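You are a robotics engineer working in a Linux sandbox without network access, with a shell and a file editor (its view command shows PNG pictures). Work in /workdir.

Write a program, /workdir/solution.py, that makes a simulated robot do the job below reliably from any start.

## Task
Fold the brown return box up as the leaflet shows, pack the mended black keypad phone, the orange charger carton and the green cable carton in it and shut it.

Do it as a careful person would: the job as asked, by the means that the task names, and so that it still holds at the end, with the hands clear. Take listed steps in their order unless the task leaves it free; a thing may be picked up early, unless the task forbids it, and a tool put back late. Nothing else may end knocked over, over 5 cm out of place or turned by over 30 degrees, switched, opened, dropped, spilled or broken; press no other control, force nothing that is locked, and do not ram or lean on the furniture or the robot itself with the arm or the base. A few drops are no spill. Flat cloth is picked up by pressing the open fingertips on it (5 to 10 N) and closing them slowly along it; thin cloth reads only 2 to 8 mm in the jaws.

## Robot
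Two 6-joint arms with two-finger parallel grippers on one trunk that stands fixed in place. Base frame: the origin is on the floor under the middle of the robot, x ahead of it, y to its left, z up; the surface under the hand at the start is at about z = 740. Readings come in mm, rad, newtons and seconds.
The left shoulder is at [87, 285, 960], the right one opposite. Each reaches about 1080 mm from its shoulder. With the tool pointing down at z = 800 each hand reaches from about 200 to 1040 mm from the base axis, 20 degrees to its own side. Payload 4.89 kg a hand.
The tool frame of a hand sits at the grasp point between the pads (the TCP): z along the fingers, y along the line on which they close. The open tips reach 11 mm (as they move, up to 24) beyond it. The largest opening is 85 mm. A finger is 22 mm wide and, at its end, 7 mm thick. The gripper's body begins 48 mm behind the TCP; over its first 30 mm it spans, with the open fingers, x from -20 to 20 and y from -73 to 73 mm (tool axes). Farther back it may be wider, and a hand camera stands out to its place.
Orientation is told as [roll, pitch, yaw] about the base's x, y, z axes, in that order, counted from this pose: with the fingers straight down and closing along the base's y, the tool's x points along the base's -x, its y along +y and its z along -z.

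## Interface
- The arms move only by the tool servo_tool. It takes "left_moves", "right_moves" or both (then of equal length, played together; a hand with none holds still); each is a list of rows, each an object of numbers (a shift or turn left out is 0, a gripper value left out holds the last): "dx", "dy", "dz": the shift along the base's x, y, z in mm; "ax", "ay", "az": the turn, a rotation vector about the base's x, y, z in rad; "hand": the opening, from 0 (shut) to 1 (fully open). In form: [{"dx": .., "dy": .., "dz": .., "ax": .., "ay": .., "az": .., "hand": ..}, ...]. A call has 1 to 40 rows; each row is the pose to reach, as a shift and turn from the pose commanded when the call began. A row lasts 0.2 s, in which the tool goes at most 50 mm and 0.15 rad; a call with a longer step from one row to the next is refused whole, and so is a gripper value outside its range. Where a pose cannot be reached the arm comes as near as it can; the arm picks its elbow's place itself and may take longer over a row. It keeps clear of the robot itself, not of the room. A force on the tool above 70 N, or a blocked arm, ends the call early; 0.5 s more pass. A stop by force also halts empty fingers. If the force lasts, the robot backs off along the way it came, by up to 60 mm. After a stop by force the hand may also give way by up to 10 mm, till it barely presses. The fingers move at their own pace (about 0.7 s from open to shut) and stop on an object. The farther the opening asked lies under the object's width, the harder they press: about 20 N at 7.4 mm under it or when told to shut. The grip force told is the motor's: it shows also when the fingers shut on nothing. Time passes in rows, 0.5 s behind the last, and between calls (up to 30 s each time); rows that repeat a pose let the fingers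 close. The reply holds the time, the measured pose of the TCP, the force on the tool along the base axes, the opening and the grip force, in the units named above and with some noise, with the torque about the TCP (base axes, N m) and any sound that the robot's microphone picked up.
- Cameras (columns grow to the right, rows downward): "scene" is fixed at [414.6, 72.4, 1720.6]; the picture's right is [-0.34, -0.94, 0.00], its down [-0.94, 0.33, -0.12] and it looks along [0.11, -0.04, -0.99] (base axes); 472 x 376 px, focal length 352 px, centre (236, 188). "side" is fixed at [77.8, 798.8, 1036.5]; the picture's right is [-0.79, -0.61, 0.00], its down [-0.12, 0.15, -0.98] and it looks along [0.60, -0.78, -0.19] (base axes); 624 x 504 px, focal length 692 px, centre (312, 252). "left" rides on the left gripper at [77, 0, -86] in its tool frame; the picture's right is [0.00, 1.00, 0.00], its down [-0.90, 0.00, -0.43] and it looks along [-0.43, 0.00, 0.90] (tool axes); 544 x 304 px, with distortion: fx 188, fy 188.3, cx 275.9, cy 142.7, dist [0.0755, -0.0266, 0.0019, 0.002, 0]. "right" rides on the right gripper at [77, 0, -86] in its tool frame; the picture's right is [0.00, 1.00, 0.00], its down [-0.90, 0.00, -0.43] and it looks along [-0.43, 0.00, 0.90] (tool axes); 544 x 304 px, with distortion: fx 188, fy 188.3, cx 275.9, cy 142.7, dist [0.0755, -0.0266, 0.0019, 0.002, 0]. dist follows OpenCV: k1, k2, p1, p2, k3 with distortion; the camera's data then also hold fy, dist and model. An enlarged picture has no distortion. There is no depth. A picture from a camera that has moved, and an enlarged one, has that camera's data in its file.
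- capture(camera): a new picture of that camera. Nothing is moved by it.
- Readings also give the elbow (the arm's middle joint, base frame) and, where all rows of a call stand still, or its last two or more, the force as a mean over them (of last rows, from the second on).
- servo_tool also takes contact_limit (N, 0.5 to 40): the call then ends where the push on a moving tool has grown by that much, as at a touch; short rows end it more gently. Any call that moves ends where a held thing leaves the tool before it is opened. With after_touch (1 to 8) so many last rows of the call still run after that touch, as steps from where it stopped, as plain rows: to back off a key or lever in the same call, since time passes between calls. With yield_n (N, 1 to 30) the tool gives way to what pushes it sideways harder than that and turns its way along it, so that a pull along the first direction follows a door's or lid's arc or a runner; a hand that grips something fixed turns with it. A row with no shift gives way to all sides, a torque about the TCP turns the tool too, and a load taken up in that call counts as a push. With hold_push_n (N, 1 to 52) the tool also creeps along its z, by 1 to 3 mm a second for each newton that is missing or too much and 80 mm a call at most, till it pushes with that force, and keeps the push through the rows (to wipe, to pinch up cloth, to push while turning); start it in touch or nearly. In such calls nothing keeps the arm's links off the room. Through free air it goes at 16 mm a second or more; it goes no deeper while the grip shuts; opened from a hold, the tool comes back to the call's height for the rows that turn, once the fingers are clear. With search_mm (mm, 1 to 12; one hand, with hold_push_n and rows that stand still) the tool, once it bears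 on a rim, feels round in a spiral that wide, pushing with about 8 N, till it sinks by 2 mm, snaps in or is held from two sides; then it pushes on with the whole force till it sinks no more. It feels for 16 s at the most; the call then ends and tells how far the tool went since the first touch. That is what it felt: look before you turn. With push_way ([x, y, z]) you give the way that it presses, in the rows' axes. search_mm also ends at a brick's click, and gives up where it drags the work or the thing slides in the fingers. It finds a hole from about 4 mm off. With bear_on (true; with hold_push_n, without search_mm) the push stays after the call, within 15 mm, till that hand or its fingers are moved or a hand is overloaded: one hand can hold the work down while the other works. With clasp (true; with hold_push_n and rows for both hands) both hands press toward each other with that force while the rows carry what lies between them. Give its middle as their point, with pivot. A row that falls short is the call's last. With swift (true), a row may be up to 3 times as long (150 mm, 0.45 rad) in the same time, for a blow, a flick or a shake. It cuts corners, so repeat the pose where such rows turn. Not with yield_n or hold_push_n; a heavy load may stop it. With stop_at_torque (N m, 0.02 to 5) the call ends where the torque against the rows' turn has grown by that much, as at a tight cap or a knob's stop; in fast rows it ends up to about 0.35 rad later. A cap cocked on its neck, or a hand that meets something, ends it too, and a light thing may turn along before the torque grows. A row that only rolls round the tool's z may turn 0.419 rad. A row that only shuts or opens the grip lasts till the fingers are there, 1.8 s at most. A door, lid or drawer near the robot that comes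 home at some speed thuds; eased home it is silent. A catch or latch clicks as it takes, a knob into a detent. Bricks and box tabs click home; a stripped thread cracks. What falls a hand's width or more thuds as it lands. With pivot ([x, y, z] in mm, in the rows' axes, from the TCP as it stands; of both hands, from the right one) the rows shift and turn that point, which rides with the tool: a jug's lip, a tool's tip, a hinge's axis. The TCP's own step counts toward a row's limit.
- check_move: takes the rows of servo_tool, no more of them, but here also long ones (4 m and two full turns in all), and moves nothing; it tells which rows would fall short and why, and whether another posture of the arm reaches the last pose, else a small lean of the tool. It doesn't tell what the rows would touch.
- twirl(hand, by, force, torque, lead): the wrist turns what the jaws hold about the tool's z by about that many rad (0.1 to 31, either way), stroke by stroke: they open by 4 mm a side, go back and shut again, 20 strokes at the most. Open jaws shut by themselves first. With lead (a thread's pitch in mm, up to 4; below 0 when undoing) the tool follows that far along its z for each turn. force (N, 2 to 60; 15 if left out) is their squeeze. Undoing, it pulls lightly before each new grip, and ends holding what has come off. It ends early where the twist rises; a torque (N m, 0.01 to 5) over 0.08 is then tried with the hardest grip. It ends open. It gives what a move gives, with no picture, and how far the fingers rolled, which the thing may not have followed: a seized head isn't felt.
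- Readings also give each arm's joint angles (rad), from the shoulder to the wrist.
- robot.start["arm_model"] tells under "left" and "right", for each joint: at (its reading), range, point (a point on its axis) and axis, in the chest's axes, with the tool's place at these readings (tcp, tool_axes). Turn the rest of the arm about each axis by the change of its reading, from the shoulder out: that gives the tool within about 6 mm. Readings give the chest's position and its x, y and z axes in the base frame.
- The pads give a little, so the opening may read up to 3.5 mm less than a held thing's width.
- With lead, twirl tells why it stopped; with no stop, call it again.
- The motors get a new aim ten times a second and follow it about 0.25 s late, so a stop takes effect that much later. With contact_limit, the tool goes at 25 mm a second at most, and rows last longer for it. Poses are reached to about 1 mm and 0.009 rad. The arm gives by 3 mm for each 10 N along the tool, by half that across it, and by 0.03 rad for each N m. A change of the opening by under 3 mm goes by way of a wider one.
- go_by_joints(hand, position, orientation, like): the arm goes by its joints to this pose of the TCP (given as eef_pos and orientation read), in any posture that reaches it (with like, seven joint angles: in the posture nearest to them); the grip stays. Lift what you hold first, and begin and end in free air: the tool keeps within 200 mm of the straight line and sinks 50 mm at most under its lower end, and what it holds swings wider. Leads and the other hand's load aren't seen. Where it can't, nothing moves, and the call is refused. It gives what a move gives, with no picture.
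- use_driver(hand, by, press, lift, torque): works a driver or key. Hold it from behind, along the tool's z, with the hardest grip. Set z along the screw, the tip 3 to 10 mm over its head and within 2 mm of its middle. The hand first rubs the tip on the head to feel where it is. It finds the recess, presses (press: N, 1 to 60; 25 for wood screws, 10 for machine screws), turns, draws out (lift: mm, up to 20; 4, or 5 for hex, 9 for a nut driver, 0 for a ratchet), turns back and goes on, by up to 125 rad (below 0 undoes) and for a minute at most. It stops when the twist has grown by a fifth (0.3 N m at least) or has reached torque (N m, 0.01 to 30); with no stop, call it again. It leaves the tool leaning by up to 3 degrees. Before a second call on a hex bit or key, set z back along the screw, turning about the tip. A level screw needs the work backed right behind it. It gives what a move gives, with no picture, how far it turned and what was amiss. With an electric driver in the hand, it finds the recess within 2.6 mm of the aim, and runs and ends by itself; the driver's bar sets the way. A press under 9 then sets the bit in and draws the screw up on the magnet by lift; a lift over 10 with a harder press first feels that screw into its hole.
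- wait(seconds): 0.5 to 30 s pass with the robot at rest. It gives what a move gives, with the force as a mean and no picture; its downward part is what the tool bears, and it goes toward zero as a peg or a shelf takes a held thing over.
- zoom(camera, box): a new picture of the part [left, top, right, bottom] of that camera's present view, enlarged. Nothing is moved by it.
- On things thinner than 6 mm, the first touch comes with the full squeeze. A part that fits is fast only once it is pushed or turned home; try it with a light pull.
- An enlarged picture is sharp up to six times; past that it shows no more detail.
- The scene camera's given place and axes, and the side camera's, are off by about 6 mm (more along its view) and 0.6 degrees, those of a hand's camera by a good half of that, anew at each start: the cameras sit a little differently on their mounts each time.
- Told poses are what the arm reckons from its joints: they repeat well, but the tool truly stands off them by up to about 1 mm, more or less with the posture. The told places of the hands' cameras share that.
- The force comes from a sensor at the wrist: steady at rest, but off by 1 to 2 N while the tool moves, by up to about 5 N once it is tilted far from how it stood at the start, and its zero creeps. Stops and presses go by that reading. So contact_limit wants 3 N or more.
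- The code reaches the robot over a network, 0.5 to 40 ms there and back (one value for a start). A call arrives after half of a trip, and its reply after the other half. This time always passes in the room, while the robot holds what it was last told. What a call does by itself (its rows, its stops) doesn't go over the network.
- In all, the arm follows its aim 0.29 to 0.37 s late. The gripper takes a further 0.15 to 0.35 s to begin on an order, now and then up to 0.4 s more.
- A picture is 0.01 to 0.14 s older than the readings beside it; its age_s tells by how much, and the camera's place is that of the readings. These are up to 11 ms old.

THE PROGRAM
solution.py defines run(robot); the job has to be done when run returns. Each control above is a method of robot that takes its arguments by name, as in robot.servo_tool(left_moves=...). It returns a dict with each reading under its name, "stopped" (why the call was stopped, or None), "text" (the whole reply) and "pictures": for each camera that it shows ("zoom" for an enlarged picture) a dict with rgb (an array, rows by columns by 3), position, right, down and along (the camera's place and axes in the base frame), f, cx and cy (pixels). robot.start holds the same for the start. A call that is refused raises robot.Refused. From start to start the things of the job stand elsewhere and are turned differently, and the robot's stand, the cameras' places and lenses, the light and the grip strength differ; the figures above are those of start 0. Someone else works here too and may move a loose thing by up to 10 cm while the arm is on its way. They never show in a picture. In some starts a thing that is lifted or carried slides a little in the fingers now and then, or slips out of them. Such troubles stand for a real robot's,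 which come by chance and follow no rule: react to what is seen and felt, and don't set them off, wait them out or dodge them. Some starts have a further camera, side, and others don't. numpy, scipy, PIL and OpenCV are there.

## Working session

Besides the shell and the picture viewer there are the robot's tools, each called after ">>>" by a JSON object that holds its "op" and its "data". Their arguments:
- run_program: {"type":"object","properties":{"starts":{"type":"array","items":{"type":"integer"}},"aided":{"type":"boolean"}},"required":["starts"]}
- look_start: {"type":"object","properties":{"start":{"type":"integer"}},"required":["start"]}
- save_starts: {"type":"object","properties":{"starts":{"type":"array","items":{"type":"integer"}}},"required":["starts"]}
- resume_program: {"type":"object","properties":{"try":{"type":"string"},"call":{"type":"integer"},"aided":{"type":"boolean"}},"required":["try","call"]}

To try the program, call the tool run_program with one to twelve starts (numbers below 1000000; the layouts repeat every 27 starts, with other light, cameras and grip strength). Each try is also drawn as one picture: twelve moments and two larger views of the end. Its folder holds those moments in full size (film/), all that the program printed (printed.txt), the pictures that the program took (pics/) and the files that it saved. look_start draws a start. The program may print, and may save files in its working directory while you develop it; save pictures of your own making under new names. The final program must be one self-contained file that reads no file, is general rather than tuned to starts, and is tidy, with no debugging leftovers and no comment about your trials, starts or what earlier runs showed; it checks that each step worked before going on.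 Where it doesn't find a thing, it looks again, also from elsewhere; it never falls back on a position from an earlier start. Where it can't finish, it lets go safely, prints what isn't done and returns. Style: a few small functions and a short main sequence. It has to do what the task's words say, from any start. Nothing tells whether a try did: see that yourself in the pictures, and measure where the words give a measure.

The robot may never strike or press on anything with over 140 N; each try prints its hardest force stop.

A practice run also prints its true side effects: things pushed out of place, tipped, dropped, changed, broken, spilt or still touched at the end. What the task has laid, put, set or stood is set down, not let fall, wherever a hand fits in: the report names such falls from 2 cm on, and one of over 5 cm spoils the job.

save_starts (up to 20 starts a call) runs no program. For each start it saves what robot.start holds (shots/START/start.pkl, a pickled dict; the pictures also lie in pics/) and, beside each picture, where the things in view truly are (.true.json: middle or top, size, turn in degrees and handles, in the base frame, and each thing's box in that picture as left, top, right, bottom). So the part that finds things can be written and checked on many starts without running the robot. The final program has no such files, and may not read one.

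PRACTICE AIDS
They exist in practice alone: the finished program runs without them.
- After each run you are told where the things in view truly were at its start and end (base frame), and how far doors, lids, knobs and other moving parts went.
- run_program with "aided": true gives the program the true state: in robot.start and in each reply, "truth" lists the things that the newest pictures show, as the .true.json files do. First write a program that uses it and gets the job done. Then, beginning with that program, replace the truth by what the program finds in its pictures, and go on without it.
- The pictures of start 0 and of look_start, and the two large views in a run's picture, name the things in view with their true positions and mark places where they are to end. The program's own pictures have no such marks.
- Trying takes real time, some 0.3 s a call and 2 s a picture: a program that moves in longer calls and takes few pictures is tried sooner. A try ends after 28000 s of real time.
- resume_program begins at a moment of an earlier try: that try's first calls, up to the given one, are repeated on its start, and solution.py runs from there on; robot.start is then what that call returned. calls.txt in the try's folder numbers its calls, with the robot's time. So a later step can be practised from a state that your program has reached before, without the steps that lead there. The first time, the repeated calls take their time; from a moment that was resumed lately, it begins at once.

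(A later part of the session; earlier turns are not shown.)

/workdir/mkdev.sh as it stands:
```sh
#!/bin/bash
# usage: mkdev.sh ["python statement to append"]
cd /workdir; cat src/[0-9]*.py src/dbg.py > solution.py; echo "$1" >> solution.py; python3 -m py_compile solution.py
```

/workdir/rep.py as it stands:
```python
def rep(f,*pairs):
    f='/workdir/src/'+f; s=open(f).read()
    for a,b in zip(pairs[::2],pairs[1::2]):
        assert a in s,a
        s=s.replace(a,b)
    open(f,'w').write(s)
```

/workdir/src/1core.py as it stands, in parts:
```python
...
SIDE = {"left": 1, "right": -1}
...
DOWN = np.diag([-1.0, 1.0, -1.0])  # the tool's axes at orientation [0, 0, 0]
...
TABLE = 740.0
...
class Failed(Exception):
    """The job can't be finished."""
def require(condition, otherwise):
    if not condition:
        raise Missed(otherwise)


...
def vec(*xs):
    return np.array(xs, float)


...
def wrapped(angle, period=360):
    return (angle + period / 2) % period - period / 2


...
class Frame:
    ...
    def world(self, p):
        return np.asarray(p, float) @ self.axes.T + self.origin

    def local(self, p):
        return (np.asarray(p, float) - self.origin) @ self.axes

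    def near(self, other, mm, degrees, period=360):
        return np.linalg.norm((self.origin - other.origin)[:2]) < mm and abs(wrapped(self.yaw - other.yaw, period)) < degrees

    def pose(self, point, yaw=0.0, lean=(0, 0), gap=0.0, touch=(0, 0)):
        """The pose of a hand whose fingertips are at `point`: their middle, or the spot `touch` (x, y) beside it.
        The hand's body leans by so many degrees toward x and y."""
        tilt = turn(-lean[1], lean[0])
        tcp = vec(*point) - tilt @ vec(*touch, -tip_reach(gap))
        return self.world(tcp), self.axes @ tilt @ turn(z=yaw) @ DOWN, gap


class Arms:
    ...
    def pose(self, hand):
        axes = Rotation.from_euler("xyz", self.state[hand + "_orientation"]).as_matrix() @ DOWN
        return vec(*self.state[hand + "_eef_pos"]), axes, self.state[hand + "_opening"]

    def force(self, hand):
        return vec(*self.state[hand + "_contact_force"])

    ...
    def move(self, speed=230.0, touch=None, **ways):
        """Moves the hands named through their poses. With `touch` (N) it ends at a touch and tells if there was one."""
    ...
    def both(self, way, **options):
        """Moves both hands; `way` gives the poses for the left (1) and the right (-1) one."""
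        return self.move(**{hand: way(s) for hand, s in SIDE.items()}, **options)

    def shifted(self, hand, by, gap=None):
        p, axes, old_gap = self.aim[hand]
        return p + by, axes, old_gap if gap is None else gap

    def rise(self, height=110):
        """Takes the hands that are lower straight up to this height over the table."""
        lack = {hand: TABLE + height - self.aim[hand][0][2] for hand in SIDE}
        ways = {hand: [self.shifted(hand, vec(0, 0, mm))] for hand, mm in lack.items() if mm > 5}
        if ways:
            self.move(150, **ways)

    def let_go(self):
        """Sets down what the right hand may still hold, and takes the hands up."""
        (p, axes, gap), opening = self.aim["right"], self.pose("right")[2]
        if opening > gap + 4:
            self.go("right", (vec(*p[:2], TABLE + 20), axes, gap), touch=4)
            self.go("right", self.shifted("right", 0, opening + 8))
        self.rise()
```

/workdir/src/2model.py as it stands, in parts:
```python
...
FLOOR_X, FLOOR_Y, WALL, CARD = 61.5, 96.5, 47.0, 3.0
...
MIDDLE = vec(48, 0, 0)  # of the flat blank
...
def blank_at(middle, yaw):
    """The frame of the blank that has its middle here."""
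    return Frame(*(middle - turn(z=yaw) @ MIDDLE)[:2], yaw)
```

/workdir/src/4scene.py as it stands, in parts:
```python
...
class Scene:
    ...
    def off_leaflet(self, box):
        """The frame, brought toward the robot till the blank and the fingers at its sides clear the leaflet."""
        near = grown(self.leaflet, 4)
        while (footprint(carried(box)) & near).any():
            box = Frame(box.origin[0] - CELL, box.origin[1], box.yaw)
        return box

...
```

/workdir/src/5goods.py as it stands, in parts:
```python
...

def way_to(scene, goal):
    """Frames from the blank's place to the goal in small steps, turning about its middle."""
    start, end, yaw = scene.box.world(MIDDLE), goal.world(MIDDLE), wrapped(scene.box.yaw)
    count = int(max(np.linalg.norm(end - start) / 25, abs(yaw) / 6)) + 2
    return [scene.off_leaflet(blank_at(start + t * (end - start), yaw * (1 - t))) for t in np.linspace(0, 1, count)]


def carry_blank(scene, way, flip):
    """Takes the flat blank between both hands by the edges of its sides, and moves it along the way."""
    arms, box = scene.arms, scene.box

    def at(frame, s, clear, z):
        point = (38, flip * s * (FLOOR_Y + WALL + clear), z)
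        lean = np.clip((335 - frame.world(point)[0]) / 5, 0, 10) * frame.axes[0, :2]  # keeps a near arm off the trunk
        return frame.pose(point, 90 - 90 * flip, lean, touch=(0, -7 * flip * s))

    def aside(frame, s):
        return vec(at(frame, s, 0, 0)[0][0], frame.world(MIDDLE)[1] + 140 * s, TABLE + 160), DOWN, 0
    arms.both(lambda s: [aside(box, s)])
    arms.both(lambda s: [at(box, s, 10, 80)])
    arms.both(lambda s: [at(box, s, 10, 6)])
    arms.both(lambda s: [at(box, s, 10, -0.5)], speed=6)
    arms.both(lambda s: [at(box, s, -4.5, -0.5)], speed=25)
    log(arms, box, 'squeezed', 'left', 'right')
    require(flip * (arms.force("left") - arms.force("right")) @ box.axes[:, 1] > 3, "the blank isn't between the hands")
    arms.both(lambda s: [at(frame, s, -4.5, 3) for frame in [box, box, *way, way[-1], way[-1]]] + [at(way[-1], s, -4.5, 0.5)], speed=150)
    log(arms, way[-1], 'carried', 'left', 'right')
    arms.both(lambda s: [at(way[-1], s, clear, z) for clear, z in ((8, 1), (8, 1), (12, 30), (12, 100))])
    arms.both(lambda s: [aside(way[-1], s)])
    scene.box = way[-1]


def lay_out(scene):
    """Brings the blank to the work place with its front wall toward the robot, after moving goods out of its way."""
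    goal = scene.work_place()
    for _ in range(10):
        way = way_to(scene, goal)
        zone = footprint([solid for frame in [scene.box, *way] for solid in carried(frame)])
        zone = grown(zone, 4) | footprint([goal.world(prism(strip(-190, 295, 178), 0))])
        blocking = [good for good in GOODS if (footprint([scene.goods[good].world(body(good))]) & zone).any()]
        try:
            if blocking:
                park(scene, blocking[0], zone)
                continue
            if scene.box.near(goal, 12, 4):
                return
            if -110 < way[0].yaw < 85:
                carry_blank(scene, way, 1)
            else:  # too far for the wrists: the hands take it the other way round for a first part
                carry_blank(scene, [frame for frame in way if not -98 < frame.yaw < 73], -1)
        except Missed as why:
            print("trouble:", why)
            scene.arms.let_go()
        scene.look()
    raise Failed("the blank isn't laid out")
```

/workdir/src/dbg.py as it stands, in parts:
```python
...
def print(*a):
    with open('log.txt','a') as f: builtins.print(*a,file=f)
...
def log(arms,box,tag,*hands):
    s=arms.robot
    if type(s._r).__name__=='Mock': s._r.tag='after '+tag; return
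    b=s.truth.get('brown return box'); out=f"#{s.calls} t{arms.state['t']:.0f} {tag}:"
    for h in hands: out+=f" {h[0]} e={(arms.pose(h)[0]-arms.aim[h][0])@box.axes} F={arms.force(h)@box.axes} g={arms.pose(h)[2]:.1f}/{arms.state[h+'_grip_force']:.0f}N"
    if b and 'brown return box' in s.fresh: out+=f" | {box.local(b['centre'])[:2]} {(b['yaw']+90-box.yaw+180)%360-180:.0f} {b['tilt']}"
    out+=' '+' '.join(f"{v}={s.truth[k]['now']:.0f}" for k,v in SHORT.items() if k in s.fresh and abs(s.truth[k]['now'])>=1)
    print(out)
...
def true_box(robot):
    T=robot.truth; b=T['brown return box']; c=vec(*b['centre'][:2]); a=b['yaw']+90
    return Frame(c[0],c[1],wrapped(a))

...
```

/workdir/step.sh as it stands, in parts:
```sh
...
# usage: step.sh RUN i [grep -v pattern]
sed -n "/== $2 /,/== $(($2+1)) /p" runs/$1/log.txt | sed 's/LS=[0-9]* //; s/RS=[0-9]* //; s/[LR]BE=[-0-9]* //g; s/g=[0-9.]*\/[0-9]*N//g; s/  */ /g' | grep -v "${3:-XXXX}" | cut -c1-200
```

>>> {"op": "run_program", "data": {"starts": [44,62,8,11], "aided": true}}

```text
start 44: the program ran to its end; ended at 173 s after 114 calls; force stops 0; side effects: none; picture: runs/071_start44/film.png
truly, at the start (base frame, mm): brown return box middle [559.0, 204.0, 741.0], turned 116.0 degrees; mended black keypad phone middle [458.0, -139.0, 748.0], turned -157.0 degrees; brown return box inside top [558.0, 203.0, 743.0], turned 116.0 degrees; orange charger carton middle [546.0, -104.0, 752.0], turned 174.0 degrees; green cable carton middle [667.0, -9.0, 749.0], turned 17.0 degrees; brown return box right front ear middle [586.0, 350.0, 741.0], turned to -0.0 degrees (shut 90.0, open 0.0); brown return box right side middle [507.0, 312.0, 741.0], turned to 0.0 degrees (shut 90.0, open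 0.0); brown return box wall top middle [660.0, 253.0, 741.0], turned to -0.0 degrees (shut 90.0, open 0.0); brown return box inner wall middle [684.0, 264.0, 741.0], turned to 0.0 degrees (shut 90.0, open 0.0); brown return box front wall middle [636.0, 241.0, 741.0], turned to -0.0 degrees (shut 90.0, open 0.0); brown return box right back ear middle [431.0, 275.0, 741.0], turned to 0.0 degrees (shut 90.0, open 0.0); brown return box left lid wing middle [456.0, 32.0, 741.0], turned to 0.0 degrees (shut 90.0, open 0.0); brown return box left back ear middle [535.0, 59.0, 741.0], turned to 0.0 degrees (shut 90.0, open 0.0); teal port panel middle [657.0, 637.0, 760.0], turned -90.0 degrees; yellow polishing cloth middle [453.0, -372.0, 760.0], its own corners [[527.0, -321.0, 741.0], [510.0, -414.0, 743.0], [388.0, -448.0, 741.0], [474.0, -309.0, 750.0]], 24% lying open; brown return box back wall middle [483.0, 167.0, 741.0], turned to -0.0 degrees (shut 90.0, open 0.0)
truly, at the end (base frame, mm): brown return box middle [555.0, 216.0, 742.0], turned 130.0 degrees; mended black keypad phone middle [458.0, -139.0, 748.0], turned -157.0 degrees; brown return box inside top [554.0, 215.0, 743.0], turned 130.0 degrees; orange charger carton middle [546.0, -104.0, 752.0], turned 174.0 degrees; green cable carton middle [700.0, -51.0, 749.0], turned -45.0 degrees; brown return box right side middle [478.0, 308.0, 742.0], turned to -0.1 degrees (shut 90.0, open 0.0); brown return box left side middle [633.0, 124.0, 742.0], turned to -0.1 degrees (shut 90.0, open 0.0); brown return box right back ear middle [413.0, 254.0, 742.0], turned to 0.1 degrees (shut 90.0, open 0.0); brown return box left back ear middle [568.0, 70.0, 742.0], turned to 0.0 degrees (shut 90.0, open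 0.0); brown return box right front ear middle [545.0, 365.0, 742.0], turned to 0.2 degrees (shut 90.0, open 0.0); brown return box left front ear middle [700.0, 181.0, 742.0], turned to 0.0 degrees (shut 90.0, open 0.0); brown return box right lid wing middle [356.0, 192.0, 742.0], turned to 0.2 degrees (shut 90.0, open 0.0); brown return box left lid wing middle [497.0, 25.0, 742.0], turned to 0.1 degrees (shut 90.0, open 0.0); brown return box back wall middle [490.0, 162.0, 742.0], turned to -0.1 degrees (shut 90.0, open 0.0); brown return box front wall middle [621.0, 271.0, 742.0], turned to 0.0 degrees (shut 90.0, open 0.0); brown return box lid middle [429.0, 110.0, 742.0], turned to 0.1 degrees (shut 90.0, open 0.0)
truly, parts that move: brown return box right front ear turns from 90 (shut) to 0 (open) degrees: -0 at the start, -0 to 0.2 on the way, 0.2 at the end; brown return box right side turns from 90 (shut) to 0 (open) degrees: 0 at the start, -0.1 to 1.3 on the way, -0.1 at the end; brown return box wall top turns from 90 (shut) to 0 (open) degrees: -0 at the start, -0 to -0 on the way, -0 at the end; brown return box inner wall turns from 90 (shut) to 0 (open) degrees: 0 at the start, 0 to 0 on the way, 0 at the end; brown return box front wall turns from 90 (shut) to 0 (open) degrees: -0 at the start, -0 to -0 on the way, 0 at the end; brown return box right back ear turns from 90 (shut) to 0 (open) degrees: 0 at the start, 0 to 0.7 on the way, 0.1 at the end; brown return box left lid wing turns from 90 (shut) to 0 (open) degrees: 0 at the start, 0 to 0.1 on the way, 0.1 at the end; brown return box left back ear turns from 90 (shut) to 0 (open) degrees: 0 at the start, 0 to 0.7 on the way, 0 at the end

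start 62: the program ran to its end; ended at 185 s after 114 calls; force stops 0; side effects: none; picture: runs/071_start62/film.png
truly, at the start (base frame, mm): brown return box middle [627.0, 10.0, 741.0], turned -156.0 degrees; mended black keypad phone middle [471.0, -195.0, 748.0], turned -172.0 degrees; brown return box inside top [627.0, 9.0, 743.0], turned -156.0 degrees; orange charger carton middle [565.0, -313.0, 752.0], turned -147.0 degrees; green cable carton middle [684.0, -317.0, 749.0], turned 14.0 degrees; brown return box inner wall middle [571.0, 137.0, 741.0], turned to -0.0 degrees (shut 90.0, open 0.0); brown return box wall top middle [582.0, 113.0, 741.0], turned to -0.0 degrees (shut 90.0, open 0.0); brown return box front wall middle [592.0, 89.0, 741.0], turned to -0.0 degrees (shut 90.0, open 0.0); brown return box left front ear middle [701.0, 139.0, 741.0], turned to -0.0 degrees (shut 90.0, open 0.0); brown return box right front ear middle [482.0, 42.0, 741.0], turned to -0.0 degrees (shut 90.0, open 0.0); brown return box left side middle [737.0, 59.0, 741.0], turned to 0.0 degrees (shut 90.0, open 0.0); brown return box right side middle [516.0, -38.0, 741.0], turned to 0.0 degrees (shut 90.0, open 0.0); green bench cloth middle [724.0, -526.0, 765.0], its own corners [[644.0, -511.0, 755.0], [642.0, -586.0, 745.0], [688.0, -568.0, 767.0], [749.0, -416.0, 741.0]], 22% lying open; yellow polishing cloth middle [503.0, -522.0, 760.0], its own corners [[578.0, -471.0, 741.0], [560.0, -563.0, 743.0], [438.0, -597.0, 741.0], [525.0, -459.0, 750.0]], 24% lying open; brown return box back wall middle [661.0, -68.0, 741.0], turned to -0.0 degrees (shut 90.0, open 0.0); brown return box left back ear middle [770.0, -19.0, 741.0],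 turned to 0.0 degrees (shut 90.0, open 0.0)
truly, at the end (base frame, mm): brown return box middle [611.0, 10.0, 742.0], turned -157.0 degrees; mended black keypad phone middle [470.0, -202.0, 748.0], turned -90.0 degrees; brown return box inside top [611.0, 9.0, 743.0], turned -157.0 degrees; orange charger carton middle [565.0, -313.0, 752.0], turned -147.0 degrees; green cable carton middle [684.0, -317.0, 749.0], turned 14.0 degrees; brown return box right side middle [500.0, -38.0, 742.0], turned to 0.2 degrees (shut 90.0, open 0.0); brown return box left side middle [721.0, 58.0, 742.0], turned to 0.2 degrees (shut 90.0, open 0.0); brown return box right back ear middle [534.0, -115.0, 742.0], turned to 0.9 degrees (shut 90.0, open 0.0); brown return box left back ear middle [754.0, -20.0, 742.0], turned to 0.8 degrees (shut 90.0, open 0.0); brown return box right front ear middle [466.0, 43.0, 742.0], turned to -0.0 degrees (shut 90.0, open 0.0); brown return box left front ear middle [686.0, 138.0, 742.0], turned to -0.0 degrees (shut 90.0, open 0.0); brown return box left lid wing middle [778.0, -101.0, 742.0], turned to 0.0 degrees (shut 90.0, open 0.0); brown return box right lid wing middle [577.0, -188.0, 742.0], turned to 0.2 degrees (shut 90.0, open 0.0); box folding leaflet middle [937.0, -74.0, 873.0], turned -74.0 degrees; brown return box back wall middle [645.0, -68.0, 742.0], turned to -0.0 degrees (shut 90.0, open 0.0); brown return box front wall middle [577.0, 88.0, 742.0], turned to 0.0 degrees (shut 90.0, open 0.0)
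truly, parts that move: brown return box inner wall turns from 90 (shut) to 0 (open) degrees: -0 at the start, -0 to -0 on the way, -0 at the end; brown return box wall top turns from 90 (shut) to 0 (open) degrees: -0 at the start, -0 to -0 on the way, -0 at the end; brown return box front wall turns from 90 (shut) to 0 (open) degrees: -0 at the start, -0.1 to -0 on the way, 0 at the end; brown return box left front ear turns from 90 (shut) to 0 (open) degrees: -0 at the start, -0 to -0 on the way, -0 at the end; brown return box right front ear turns from 90 (shut) to 0 (open) degrees: -0 at the start, -0 to -0 on the way, -0 at the end; brown return box left side turns from 90 (shut) to 0 (open) degrees: 0 at the start, 0 to 1.1 on the way, 0.2 at the end; brown return box right side turns from 90 (shut) to 0 (open) degrees: 0 at the start, 0 to 1 on the way, 0.2 at the end; brown return box back wall turns from 90 (shut) to 0 (open) degrees: -0 at the start, -0.3 to 0.9 on the way, -0 at the end

start 8: the program ran to its end; ended at 172 s after 114 calls; force stops 0; side effects: none; picture: runs/071_start8/film.png
truly, at the start (base frame, mm): brown return box middle [627.0, 10.0, 741.0], turned -156.0 degrees; mended black keypad phone middle [471.0, -195.0, 748.0], turned -172.0 degrees; brown return box inside top [627.0, 9.0, 743.0], turned -156.0 degrees; orange charger carton middle [565.0, -313.0, 752.0], turned -147.0 degrees; green cable carton middle [684.0, -317.0, 749.0], turned 14.0 degrees; brown return box front wall middle [592.0, 89.0, 741.0], turned to -0.0 degrees (shut 90.0, open 0.0); brown return box wall top middle [582.0, 113.0, 741.0], turned to -0.0 degrees (shut 90.0, open 0.0); brown return box inner wall middle [571.0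, 137.0, 741.0], turned to -0.0 degrees (shut 90.0, open 0.0); brown return box left front ear middle [701.0, 139.0, 741.0], turned to -0.0 degrees (shut 90.0, open 0.0); brown return box right front ear middle [482.0, 42.0, 741.0], turned to -0.0 degrees (shut 90.0, open 0.0); brown return box left side middle [737.0, 59.0, 741.0], turned to 0.0 degrees (shut 90.0, open 0.0); yellow polishing cloth middle [503.0, -522.0, 760.0], its own corners [[578.0, -471.0, 741.0], [560.0, -563.0, 743.0], [438.0, -597.0, 741.0], [525.0, -459.0, 750.0]], 24% lying open; brown return box right side middle [516.0, -38.0, 741.0], turned to 0.0 degrees (shut 90.0, open 0.0); brown return box back wall middle [661.0, -68.0, 741.0], turned to -0.0 degrees (shut 90.0, open 0.0); brown return box left back ear middle [770.0, -19.0, 741.0], turned to 0.0 degrees (shut 90.0, open 0.0); brown return box right lid wing middle [594.0, -187.0, 741.0], turned to 0.0 degrees (shut 90.0, open 0.0)
truly, at the end (base frame, mm): brown return box middle [556.0, 23.0, 742.0], turned -126.0 degrees; mended black keypad phone middle [471.0, -198.0, 748.0], turned -89.0 degrees; brown return box inside top [558.0, 22.0, 743.0], turned -126.0 degrees; orange charger carton middle [565.0, -313.0, 752.0], turned -147.0 degrees; green cable carton middle [684.0, -317.0, 749.0], turned 14.0 degrees; brown return box left side middle [627.0, 120.0, 742.0], turned to 0.4 degrees (shut 90.0, open 0.0); brown return box right side middle [486.0, -74.0, 742.0], turned to 0.0 degrees (shut 90.0, open 0.0); brown return box right back ear middle [554.0, -124.0, 742.0], turned to 0.7 degrees (shut 90.0, open 0.0); brown return box left back ear middle [695.0, 70.0, 742.0], turned to 0.7 degrees (shut 90.0, open 0.0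); brown return box left front ear middle [556.0, 171.0, 742.0], turned to 0.1 degrees (shut 90.0, open 0.0); brown return box right front ear middle [415.0, -23.0, 742.0], turned to 0.0 degrees (shut 90.0, open 0.0); brown return box right lid wing middle [628.0, -165.0, 742.0], turned to 0.3 degrees (shut 90.0, open 0.0); brown return box left lid wing middle [756.0, 12.0, 742.0], turned to -0.1 degrees (shut 90.0, open 0.0); brown return box back wall middle [625.0, -28.0, 742.0], turned to 0.0 degrees (shut 90.0, open 0.0); brown return box front wall middle [487.0, 73.0, 742.0], turned to 0.0 degrees (shut 90.0, open 0.0); brown return box lid middle [690.0, -75.0, 742.0], turned to -0.0 degrees (shut 90.0, open 0.0)
truly, parts that move: brown return box front wall turns from 90 (shut) to 0 (open) degrees: -0 at the start, -0 to -0 on the way, 0 at the end; brown return box wall top turns from 90 (shut) to 0 (open) degrees: -0 at the start, -0 to -0 on the way, -0 at the end; brown return box inner wall turns from 90 (shut) to 0 (open) degrees: -0 at the start, -0 to -0 on the way, -0 at the end; brown return box left front ear turns from 90 (shut) to 0 (open) degrees: -0 at the start, -0 to 0.1 on the way, 0.1 at the end; brown return box right front ear turns from 90 (shut) to 0 (open) degrees: -0 at the start, -0 to -0 on the way, 0 at the end; brown return box left side turns from 90 (shut) to 0 (open) degrees: 0 at the start, 0 to 1.3 on the way, 0.4 at the end; brown return box right side turns from 90 (shut) to 0 (open) degrees: 0 at the start, -0.2 to 1.3 on the way, 0 at the end; brown return box back wall turns from 90 (shut) to 0 (open) degrees: -0 at the start, -0.2 to 0.8 on the way, 0 at the end

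start 11: the program ran to its end; ended at 137 s after 103 calls; force stops 0; side effects: none; picture: runs/071_start11/film.png
truly, at the start (base frame, mm): brown return box middle [549.0, -36.0, 741.0], turned -113.0 degrees; mended black keypad phone middle [422.0, -226.0, 748.0], turned -98.0 degrees; brown return box inside top [550.0, -37.0, 743.0], turned -113.0 degrees; orange charger carton middle [609.0, -283.0, 752.0], turned 24.0 degrees; green cable carton middle [704.0, -288.0, 749.0], turned 130.0 degrees; yellow polishing cloth middle [453.0, -522.0, 760.0], its own corners [[528.0, -471.0, 741.0], [510.0, -563.0, 743.0], [388.0, -597.0, 741.0], [475.0, -459.0, 750.0]], 24% lying open; green bench cloth middle [674.0, -526.0, 765.0], its own corners [[594.0, -511.0, 755.0], [592.0, -586.0, 745.0], [638.0, -568.0, 767.0], [699.0, -416.0, 741.0]], 22% lying open; small white spray middle [618.0, -705.0, 798.0], turned -90.0 degrees; brown return box left side middle [595.0, 75.0, 741.0], turned to 0.0 degrees (shut 90.0, open 0.0); brown return box left front ear middle [515.0, 108.0, 741.0], turned to -0.0 degrees (shut 90.0, open 0.0); brown return box front wall middle [470.0, -3.0, 741.0], turned to -0.0 degrees (shut 90.0, open 0.0); brown return box left back ear middle [673.0, 42.0, 741.0], turned to 0.0 degrees (shut 90.0, open 0.0); brown return box wall top middle [445.0, 7.0, 741.0], turned to -0.0 degrees (shut 90.0, open 0.0); brown return box back wall middle [627.0, -69.0, 741.0], turned to -0.0 degrees (shut 90.0, open 0.0); brown return box inner wall middle [421.0, 18.0, 741.0], turned to -0.0 degrees (shut 90.0, open 0.0); purple wipes packet middle [513.0, -760.0, 776.0], turned -90.0 degrees
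truly, at the end (base frame, mm): brown return box middle [537.0, -36.0, 742.0], turned -113.0 degrees; mended black keypad phone middle [422.0, -226.0, 748.0], turned -98.0 degrees; brown return box inside top [538.0, -37.0, 743.0], turned -113.0 degrees; orange charger carton middle [609.0, -283.0, 752.0], turned 24.0 degrees; green cable carton middle [704.0, -288.0, 749.0], turned 130.0 degrees; brown return box right side middle [490.0, -147.0, 742.0], turned to 0.1 degrees (shut 90.0, open 0.0); brown return box left side middle [584.0, 75.0, 742.0], turned to 0.2 degrees (shut 90.0, open 0.0); brown return box left back ear middle [661.0, 41.0, 742.0], turned to 0.5 degrees (shut 90.0, open 0.0); brown return box right back ear middle [568.0, -179.0, 742.0], turned to 0.6 degrees (shut 90.0, open 0.0); brown return box right front ear middle [409.0, -112.0, 742.0], turned to 0.0 degrees (shut 90.0, open 0.0); brown return box left front ear middle [503.0, 109.0, 742.0], turned to 0.0 degrees (shut 90.0, open 0.0); brown return box left lid wing middle [734.0, -1.0, 742.0], turned to 0.0 degrees (shut 90.0, open 0.0); brown return box right lid wing middle [649.0, -202.0, 742.0], turned to 0.2 degrees (shut 90.0, open 0.0); brown return box back wall middle [615.0, -69.0, 742.0], turned to -0.0 degrees (shut 90.0, open 0.0); brown return box front wall middle [458.0, -3.0, 742.0], turned to 0.1 degrees (shut 90.0, open 0.0); brown return box lid middle [689.0, -100.0, 742.0], turned to 0.1 degrees (shut 90.0, open 0.0)
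truly, parts that move: brown return box left side turns from 90 (shut) to 0 (open) degrees: 0 at the start, 0 to 1.4 on the way, 0.2 at the end; brown return box left front ear turns from 90 (shut) to 0 (open) degrees: -0 at the start, -0 to -0 on the way, 0 at the end; brown return box front wall turns from 90 (shut) to 0 (open) degrees: -0 at the start, -0 to 0.1 on the way, 0.1 at the end; brown return box left back ear turns from 90 (shut) to 0 (open) degrees: 0 at the start, 0 to 0.5 on the way, 0.5 at the end; brown return box wall top turns from 90 (shut) to 0 (open) degrees: -0 at the start, -0 to -0 on the way, -0 at the end; brown return box back wall turns from 90 (shut) to 0 (open) degrees: -0 at the start, -0.3 to 0.6 on the way, -0 at the end; brown return box inner wall turns from 90 (shut) to 0 (open) degrees: -0 at the start, -0 to -0 on the way, -0 at the end; brown return box right back ear turns from 90 (shut) to 0 (open) degrees: 0 at the start, 0 to 0.6 on the way, 0.6 at the end
```

```bash
cd /workdir && for s in 44 62 8 11; do grep 'carried\|trouble\|LOST' runs/071_start$s/log.txt | sed 's/g=0.0\/[0-9]*N//g; s/^#[0-9]* t[0-9]* //; s/\[ /[/g; s/  */ /g' | cut -c1-170; echo; done
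```

```text
 carried z=742.0: l e=[0.1 0.2 -0.1] F=[-0.3 0.6 -0.1] r e=[0.2 -0.6 0.2] F=[0.4 0.7 0. ] | [5.5 11.7] -18 0 
LOST [5.3 7.6 0. ] -18.016748232214383
 carried z=744.0: l e=[0.3 -2. -0.9] F=[0.3 -7.1 -0.6] r e=[-0.1 2.5 -0.6] F=[-0.4 7.5 -0.9] | [-1.2 0.1] -1 1 LS=2 RS=1
 carried z=746.0: l e=[0.6 -2.5 -1. ] F=[0.1 -6. -0.8] r e=[0.3 2. 0.3] F=[0.4 6.6 0.4] | [0.6 0.5] -0 1 
 carried z=745.0: l e=[0.7 -2.2 -1. ] F=[0.1 -6.5 -0.1] r e=[0.1 2.2 -0.4] F=[-1. 7.8 -0.1] | [-0.3 -0.4] 0 1 RS=1
 carried z=746.0: l e=[0.3 -2.4 -1.2] F=[0.1 -5.7 0. ] r e=[0.3 2. 0.3] F=[0.5 6.4 0.2] | [-0.4 0.3] -0 1 
 carried z=746.0: l e=[-0.3 -2.3 -0.3] F=[-0. -5.6 -0.7] r e=[0.2 2.3 -0.3] F=[-0.6 6.6 0.3] | [-0.3 -0.4] 0 1 
 carried z=745.0: l e=[0.1 -2.1 -0.9] F=[0.5 -6.4 -0.5] r e=[1. 2.2 0.1] F=[-0.5 7.3 0. ] | [0.6 0.5] -1 1 
 carried z=742.0: l e=[-0.5 0.2 -0.2] F=[0.5 1.1 -0.1] r e=[0.7 -0.2 -0.5] F=[-0.9 -0. 0.2] | [0.2 -1.7] -1 0 
LOST [-0.2 -7.1 0. ] -0.5550267080925835
 carried z=742.0: l e=[0.1 -0. -0.2] F=[0.2 0.4 0.2] r e=[0.6 -0.3 0. ] F=[0.2 0.7 0.2] | [0.8 4.7] -9 0 
LOST [0.8 4.7 0. ] -9.016748232214383
 carried z=742.0: l e=[0.3 0.5 -0.3] F=[0.2 1.3 -0.1] r e=[0.5 0.5 0.3] F=[-0.8 0.2 -0.3] | [-2.3 -11.6] 14 0 
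LOST [-2.3 -13.8 0. ] 14.444973291907417

 carried z=744.0: l e=[0.2 1.8 -1.1] F=[-0.2 5.6 0.7] r e=[0.7 -2.5 -1.1] F=[0.3 -6.8 0.7] | [0. -0.] 0 1 LS=1 RS=1
 carried z=746.0: l e=[-0. 2.6 0.9] F=[-0.8 5.8 0.3] r e=[-0.4 -1.9 -0.8] F=[0.6 -6.3 0.4] | [-0.3 0.5] 0 1 
 carried z=745.0: l e=[-0.3 2.2 -0.4] F=[-0.5 6.4 0.5] r e=[0.4 -2.2 -0.5] F=[0.4 -6.8 -0.2] | [0. 0.] 0 1 
 carried z=746.0: l e=[-0.4 2.3 -0.1] F=[-0.2 7.3 0.7] r e=[0.2 -1.8 -1. ] F=[0.6 -6.7 0.1] | [-1.2 0.9] 0 1 
 carried z=745.0: l e=[0. 1.9 -0.6] F=[0.1 7.6 0.3] r e=[0.2 -2.3 -0.4] F=[-0.1 -7.7 0.4] | [0. 0.] 0 1 
 carried z=746.0: l e=[-0.6 2.5 0.3] F=[-1.1 6.7 0.1] r e=[-0.4 -1.8 -1. ] F=[0.1 -6.5 0.6] | [-0.3 0.5] 0 1 
 carried z=745.0: l e=[0. 2.2 -0.4] F=[-0.1 5.9 1. ] r e=[0.9 -2.3 -0.4] F=[-0.6 -6.6 0.5] | [1. 0.] 0 1 
 carried z=746.0: l e=[-0.3 2.4 0.3] F=[-0.2 7.8 1.1] r e=[-0.4 -1.6 -1.1] F=[0.5 -7.5 0.4] | [-0.3 0.5] 0 1 
 carried z=746.0: l e=[-0.3 1.4 -0.3] F=[-0.2 4.1 0. ] r e=[0.7 -1.8 -0.3] F=[-0.4 -4.7 0.1] | [0. 0.] 0 1 
 carried z=746.0: l e=[0.2 1.8 -0.5] F=[-0.8 5.2 0.9] r e=[-0.5 -1.5 -0.7] F=[0.1 -4.3 0.4] | [-0.3 0.5] -1 1 

 carried z=742.0: l e=[-0.3 -0. 0.3] F=[-0.8 -1. -0.2] r e=[-0.2 0.3 0.1] F=[-0.1 0.1 0.3] | [28. -3.] -27 0 
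LOST [28. -3. 0.] -27.0
 carried z=742.0: l e=[0.1 -0.1 0.3] F=[0.2 -0.2 -0.7] r e=[-0.4 -0.2 0.2] F=[0.5 -0.2 0.4] | [-44.1 -48.6] 36 0 
LOST [-44.5 -49.5 0. ] 36.361383551595566
 carried z=745.0: l e=[0.2 2.8 0. ] F=[0.1 8.9 0.2] r e=[-0.8 -2.4 -0.5] F=[-0.3 -7.9 0.2] | [0. 0.] 0 1 RS=1
 carried z=746.0: l e=[-0.5 3. 0.7] F=[-0.4 6.8 0.1] r e=[-0.6 -2.4 -0.7] F=[-0.5 -7.3 0.3] | [-0. -0.2] 0 1 
 carried z=745.0: l e=[-0.1 2.7 -0.4] F=[-0.4 8.1 -0.5] r e=[-0.1 -2.7 -0.8] F=[0.1 -7.7 0.1] | [0. 0.] 0 1 RS=1
 carried z=745.0: l e=[-1.1 2.6 0.4] F=[-0.3 6.5 0. ] r e=[-0.3 -2.8 -1.1] F=[0.5 -6.9 0.4] | [-0.9 0.2] -1 1 
 carried z=745.0: l e=[-0.3 2.6 -0.7] F=[0.4 7.8 -0.6] r e=[-0.5 -2.7 -0.8] F=[-0.5 -8.2 0.2] | [0. 0.] 0 1 
 carried z=745.0: l e=[-1.1 2.5 1. ] F=[-0.3 7.2 -0.7] r e=[-0.3 -2.8 -1.4] F=[0.4 -7.3 0.6] | [-0. -0.2] 0 1 RS=1
 carried z=745.0: l e=[-0.6 1.7 -0.3] F=[0.3 4.8 -0.4] r e=[0. -2.6 -0.9] F=[-0.2 -5.3 0.1] | [0. -1.] 0 1 
 carried z=742.0: l e=[-0.5 -0.2 0.5] F=[0.1 0.3 -0.4] r e=[-0.2 0.1 0.2] F=[-0.2 -0.4 0.2] | [-33.2 -43.6] 30 0 
LOST [-33.1 -45.8 0. ] 30.361383551595566

 carried z=744.0: l e=[0.2 2.4 -0.8] F=[0.4 7.8 -1. ] r e=[-0. -2.9 -0.9] F=[-0.2 -8. 0. ] | [0. 0.] 0 1 LS=1 RS=1
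 carried z=745.0: l e=[-0.6 2.1 -0.7] F=[0. 7.2 -0.5] r e=[-0.3 -3.2 -0.7] F=[0.5 -6.7 -0.1] | [-0.7 -0.5] -0 1 
 carried z=745.0: l e=[-0.3 2.4 -0.3] F=[0. 7.8 -0.5] r e=[-0.5 -3. -1.1] F=[0.4 -7.5 -0.3] | [0. 0.] 0 1 
 carried z=746.0: l e=[0.1 2. -0.3] F=[0.3 6.8 -0.4] r e=[-0.6 -3.3 -0.8] F=[-0.3 -6.5 0.1] | [0.3 -0.1] -0 1 
 carried z=745.0: l e=[0.4 2.4 -0.5] F=[-0.3 7. -1.3] r e=[-0.9 -3. -1.1] F=[0.1 -7.2 0. ] | [0. 0.] 0 1 
 carried z=745.0: l e=[-0.2 2.5 -1.3] F=[-1.1 7.7 -0.7] r e=[-0.4 -2.6 -0.9] F=[0.1 -6.4 -0.2] | [0.3 -0.1] 1 1 
 carried z=745.0: l e=[0.5 2.8 -0.5] F=[-0.3 8.7 -0.4] r e=[-0.9 -2.5 -1. ] F=[0.3 -8.4 0.3] | [0. 1.] -1 1 LS=1 RS=1
 carried z=745.0: l e=[-0.1 2.1 -0.6] F=[-0.4 7.6 -1.3] r e=[-0.4 -3. -0.6] F=[0.6 -6.4 -0.4] | [-0.7 -0.5] 1 1 
 carried z=745.0: l e=[0.6 1.7 -0.1] F=[0.4 5.9 0.2] r e=[-1. -2.3 -1.3] F=[-0.2 -6. -0.2] | [-1. 0.] 0 1 
 carried z=745.0: l e=[-0.1 1.3 -0.8] F=[0.4 5.8 -0.3] r e=[-0.3 -2.4 -0.9] F=[0.5 -5. -0.7] | [0.3 -0.1] -0 1 
```

```bash
cd /workdir && python3 - <<'EOF'
from rep import rep
s=open('src/5goods.py').read()
a=s.index('def way_to'); b=s.index('def lay_out')
new='''def way_to(scene, goal):
    """Frames from the blank's place to the goal, turning about its middle; a step is one row for either hand."""
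    start, end, yaw = scene.box.world(MIDDLE), goal.world(MIDDLE), wrapped(scene.box.yaw)
    count = int(max(np.linalg.norm(end - start) / 20, abs(yaw) / 5)) + 2
    return [scene.off_leaflet(blank_at(start + t * (end - start), yaw * (1 - t))) for t in np.linspace(0, 1, count)]


def carry_blank(scene, way, flip):
    """Takes the flat blank between both hands by the edges of its sides, and moves it along the way. The edges sit at the
    very fingertips and creep off them, so it is set down again and again."""
    arms = scene.arms

    def at(s, frame, clear, z):
        point = (38, flip * s * (FLOOR_Y + WALL + clear), z)
        lean = np.clip((335 - frame.world(point)[0]) / 5, 0, 10) * frame.axes[0, :2]  # keeps a near arm off the trunk
        return frame.pose(point, 90 - 90 * flip, lean, touch=(0, -7 * flip * s))

    def hands(clear, z, speed=230):
        arms.both(lambda s: [at(s, scene.box, clear, z)], speed=speed)

    def aside(s):
        return [(vec(at(s, scene.box, 0, 0)[0][0], scene.box.world(MIDDLE)[1] + 140 * s, TABLE + 160), DOWN, 0)]
    arms.both(aside)
    hands(5, 80), hands(5, 7), hands(5, -2.5, 6)
    try:
        for leg in np.array_split(way, len(way) // 7 + 1):
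            hands(-4.5, -2.5, 12), hands(-4.5, 4, 12)
            squeeze = flip * (arms.force("left") - arms.force("right")) @ scene.box.axes[:, 1] / 2
            log(arms, scene.box, 'squeezed', 'left', 'right')
            require(squeeze > 2.5, "the blank isn't between the hands")
            arms.both(lambda s: [at(s, frame, -4.5, 4) for frame in leg])
            scene.box = leg[-1]
            log(arms, scene.box, 'carried', 'left', 'right')
        hands(-4.5, 1, 12)
    finally:
        apart = flip * 12 * scene.box.axes[:, 1]
        arms.move(30, **{hand: [arms.shifted(hand, s * apart + vec(0, 0, 4))] for hand, s in SIDE.items()})
    arms.rise()
    arms.both(aside)


'''
open('src/5goods.py','w').write(s[:a]+new+s[b:])
rep('5goods.py','''    for _ in range(10):
        way = way_to''','''    for _ in range(15):
        way = way_to''')
EOF
cat > dev/c3.py <<'EOF'
LAST=-1
_carry=carry_blank
def carry_blank(scene, way, flip):
    def between(a,b):
        p,q=a.world(MIDDLE),b.world(MIDDLE); d=wrapped(b.yaw-a.yaw); n=int(max(np.linalg.norm(q-p)/20,abs(d)/5))+2
        return [scene.off_leaflet(blank_at(p+t*(q-p),a.yaw+t*d)) for t in np.linspace(0,1,n)]
    ends=[way[-1],way[0]]
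    for k in range(6):
        path=between(scene.box,ends[k%2])
        try: _carry(scene,path,flip)
        except Missed as why: print('trouble',why[:60]); scene.arms.let_go()
        scene.box=box=true_box(scene.arms.robot)
        print('ARRIVED' if box.near(path[-1],6,3) else 'LOST',path[-1].local(box.origin),round(wrapped(box.yaw-path[-1].yaw)))
    raise Failed('dev')
EOF
./mkdev.sh "$(cat dev/c3.py)"; cat rep.py
```

```text
def rep(f,*pairs):
    f='/workdir/src/'+f; s=open(f).read()
    for a,b in zip(pairs[::2],pairs[1::2]):
        assert a in s,a
        s=s.replace(a,b)
    open(f,'w').write(s)
```

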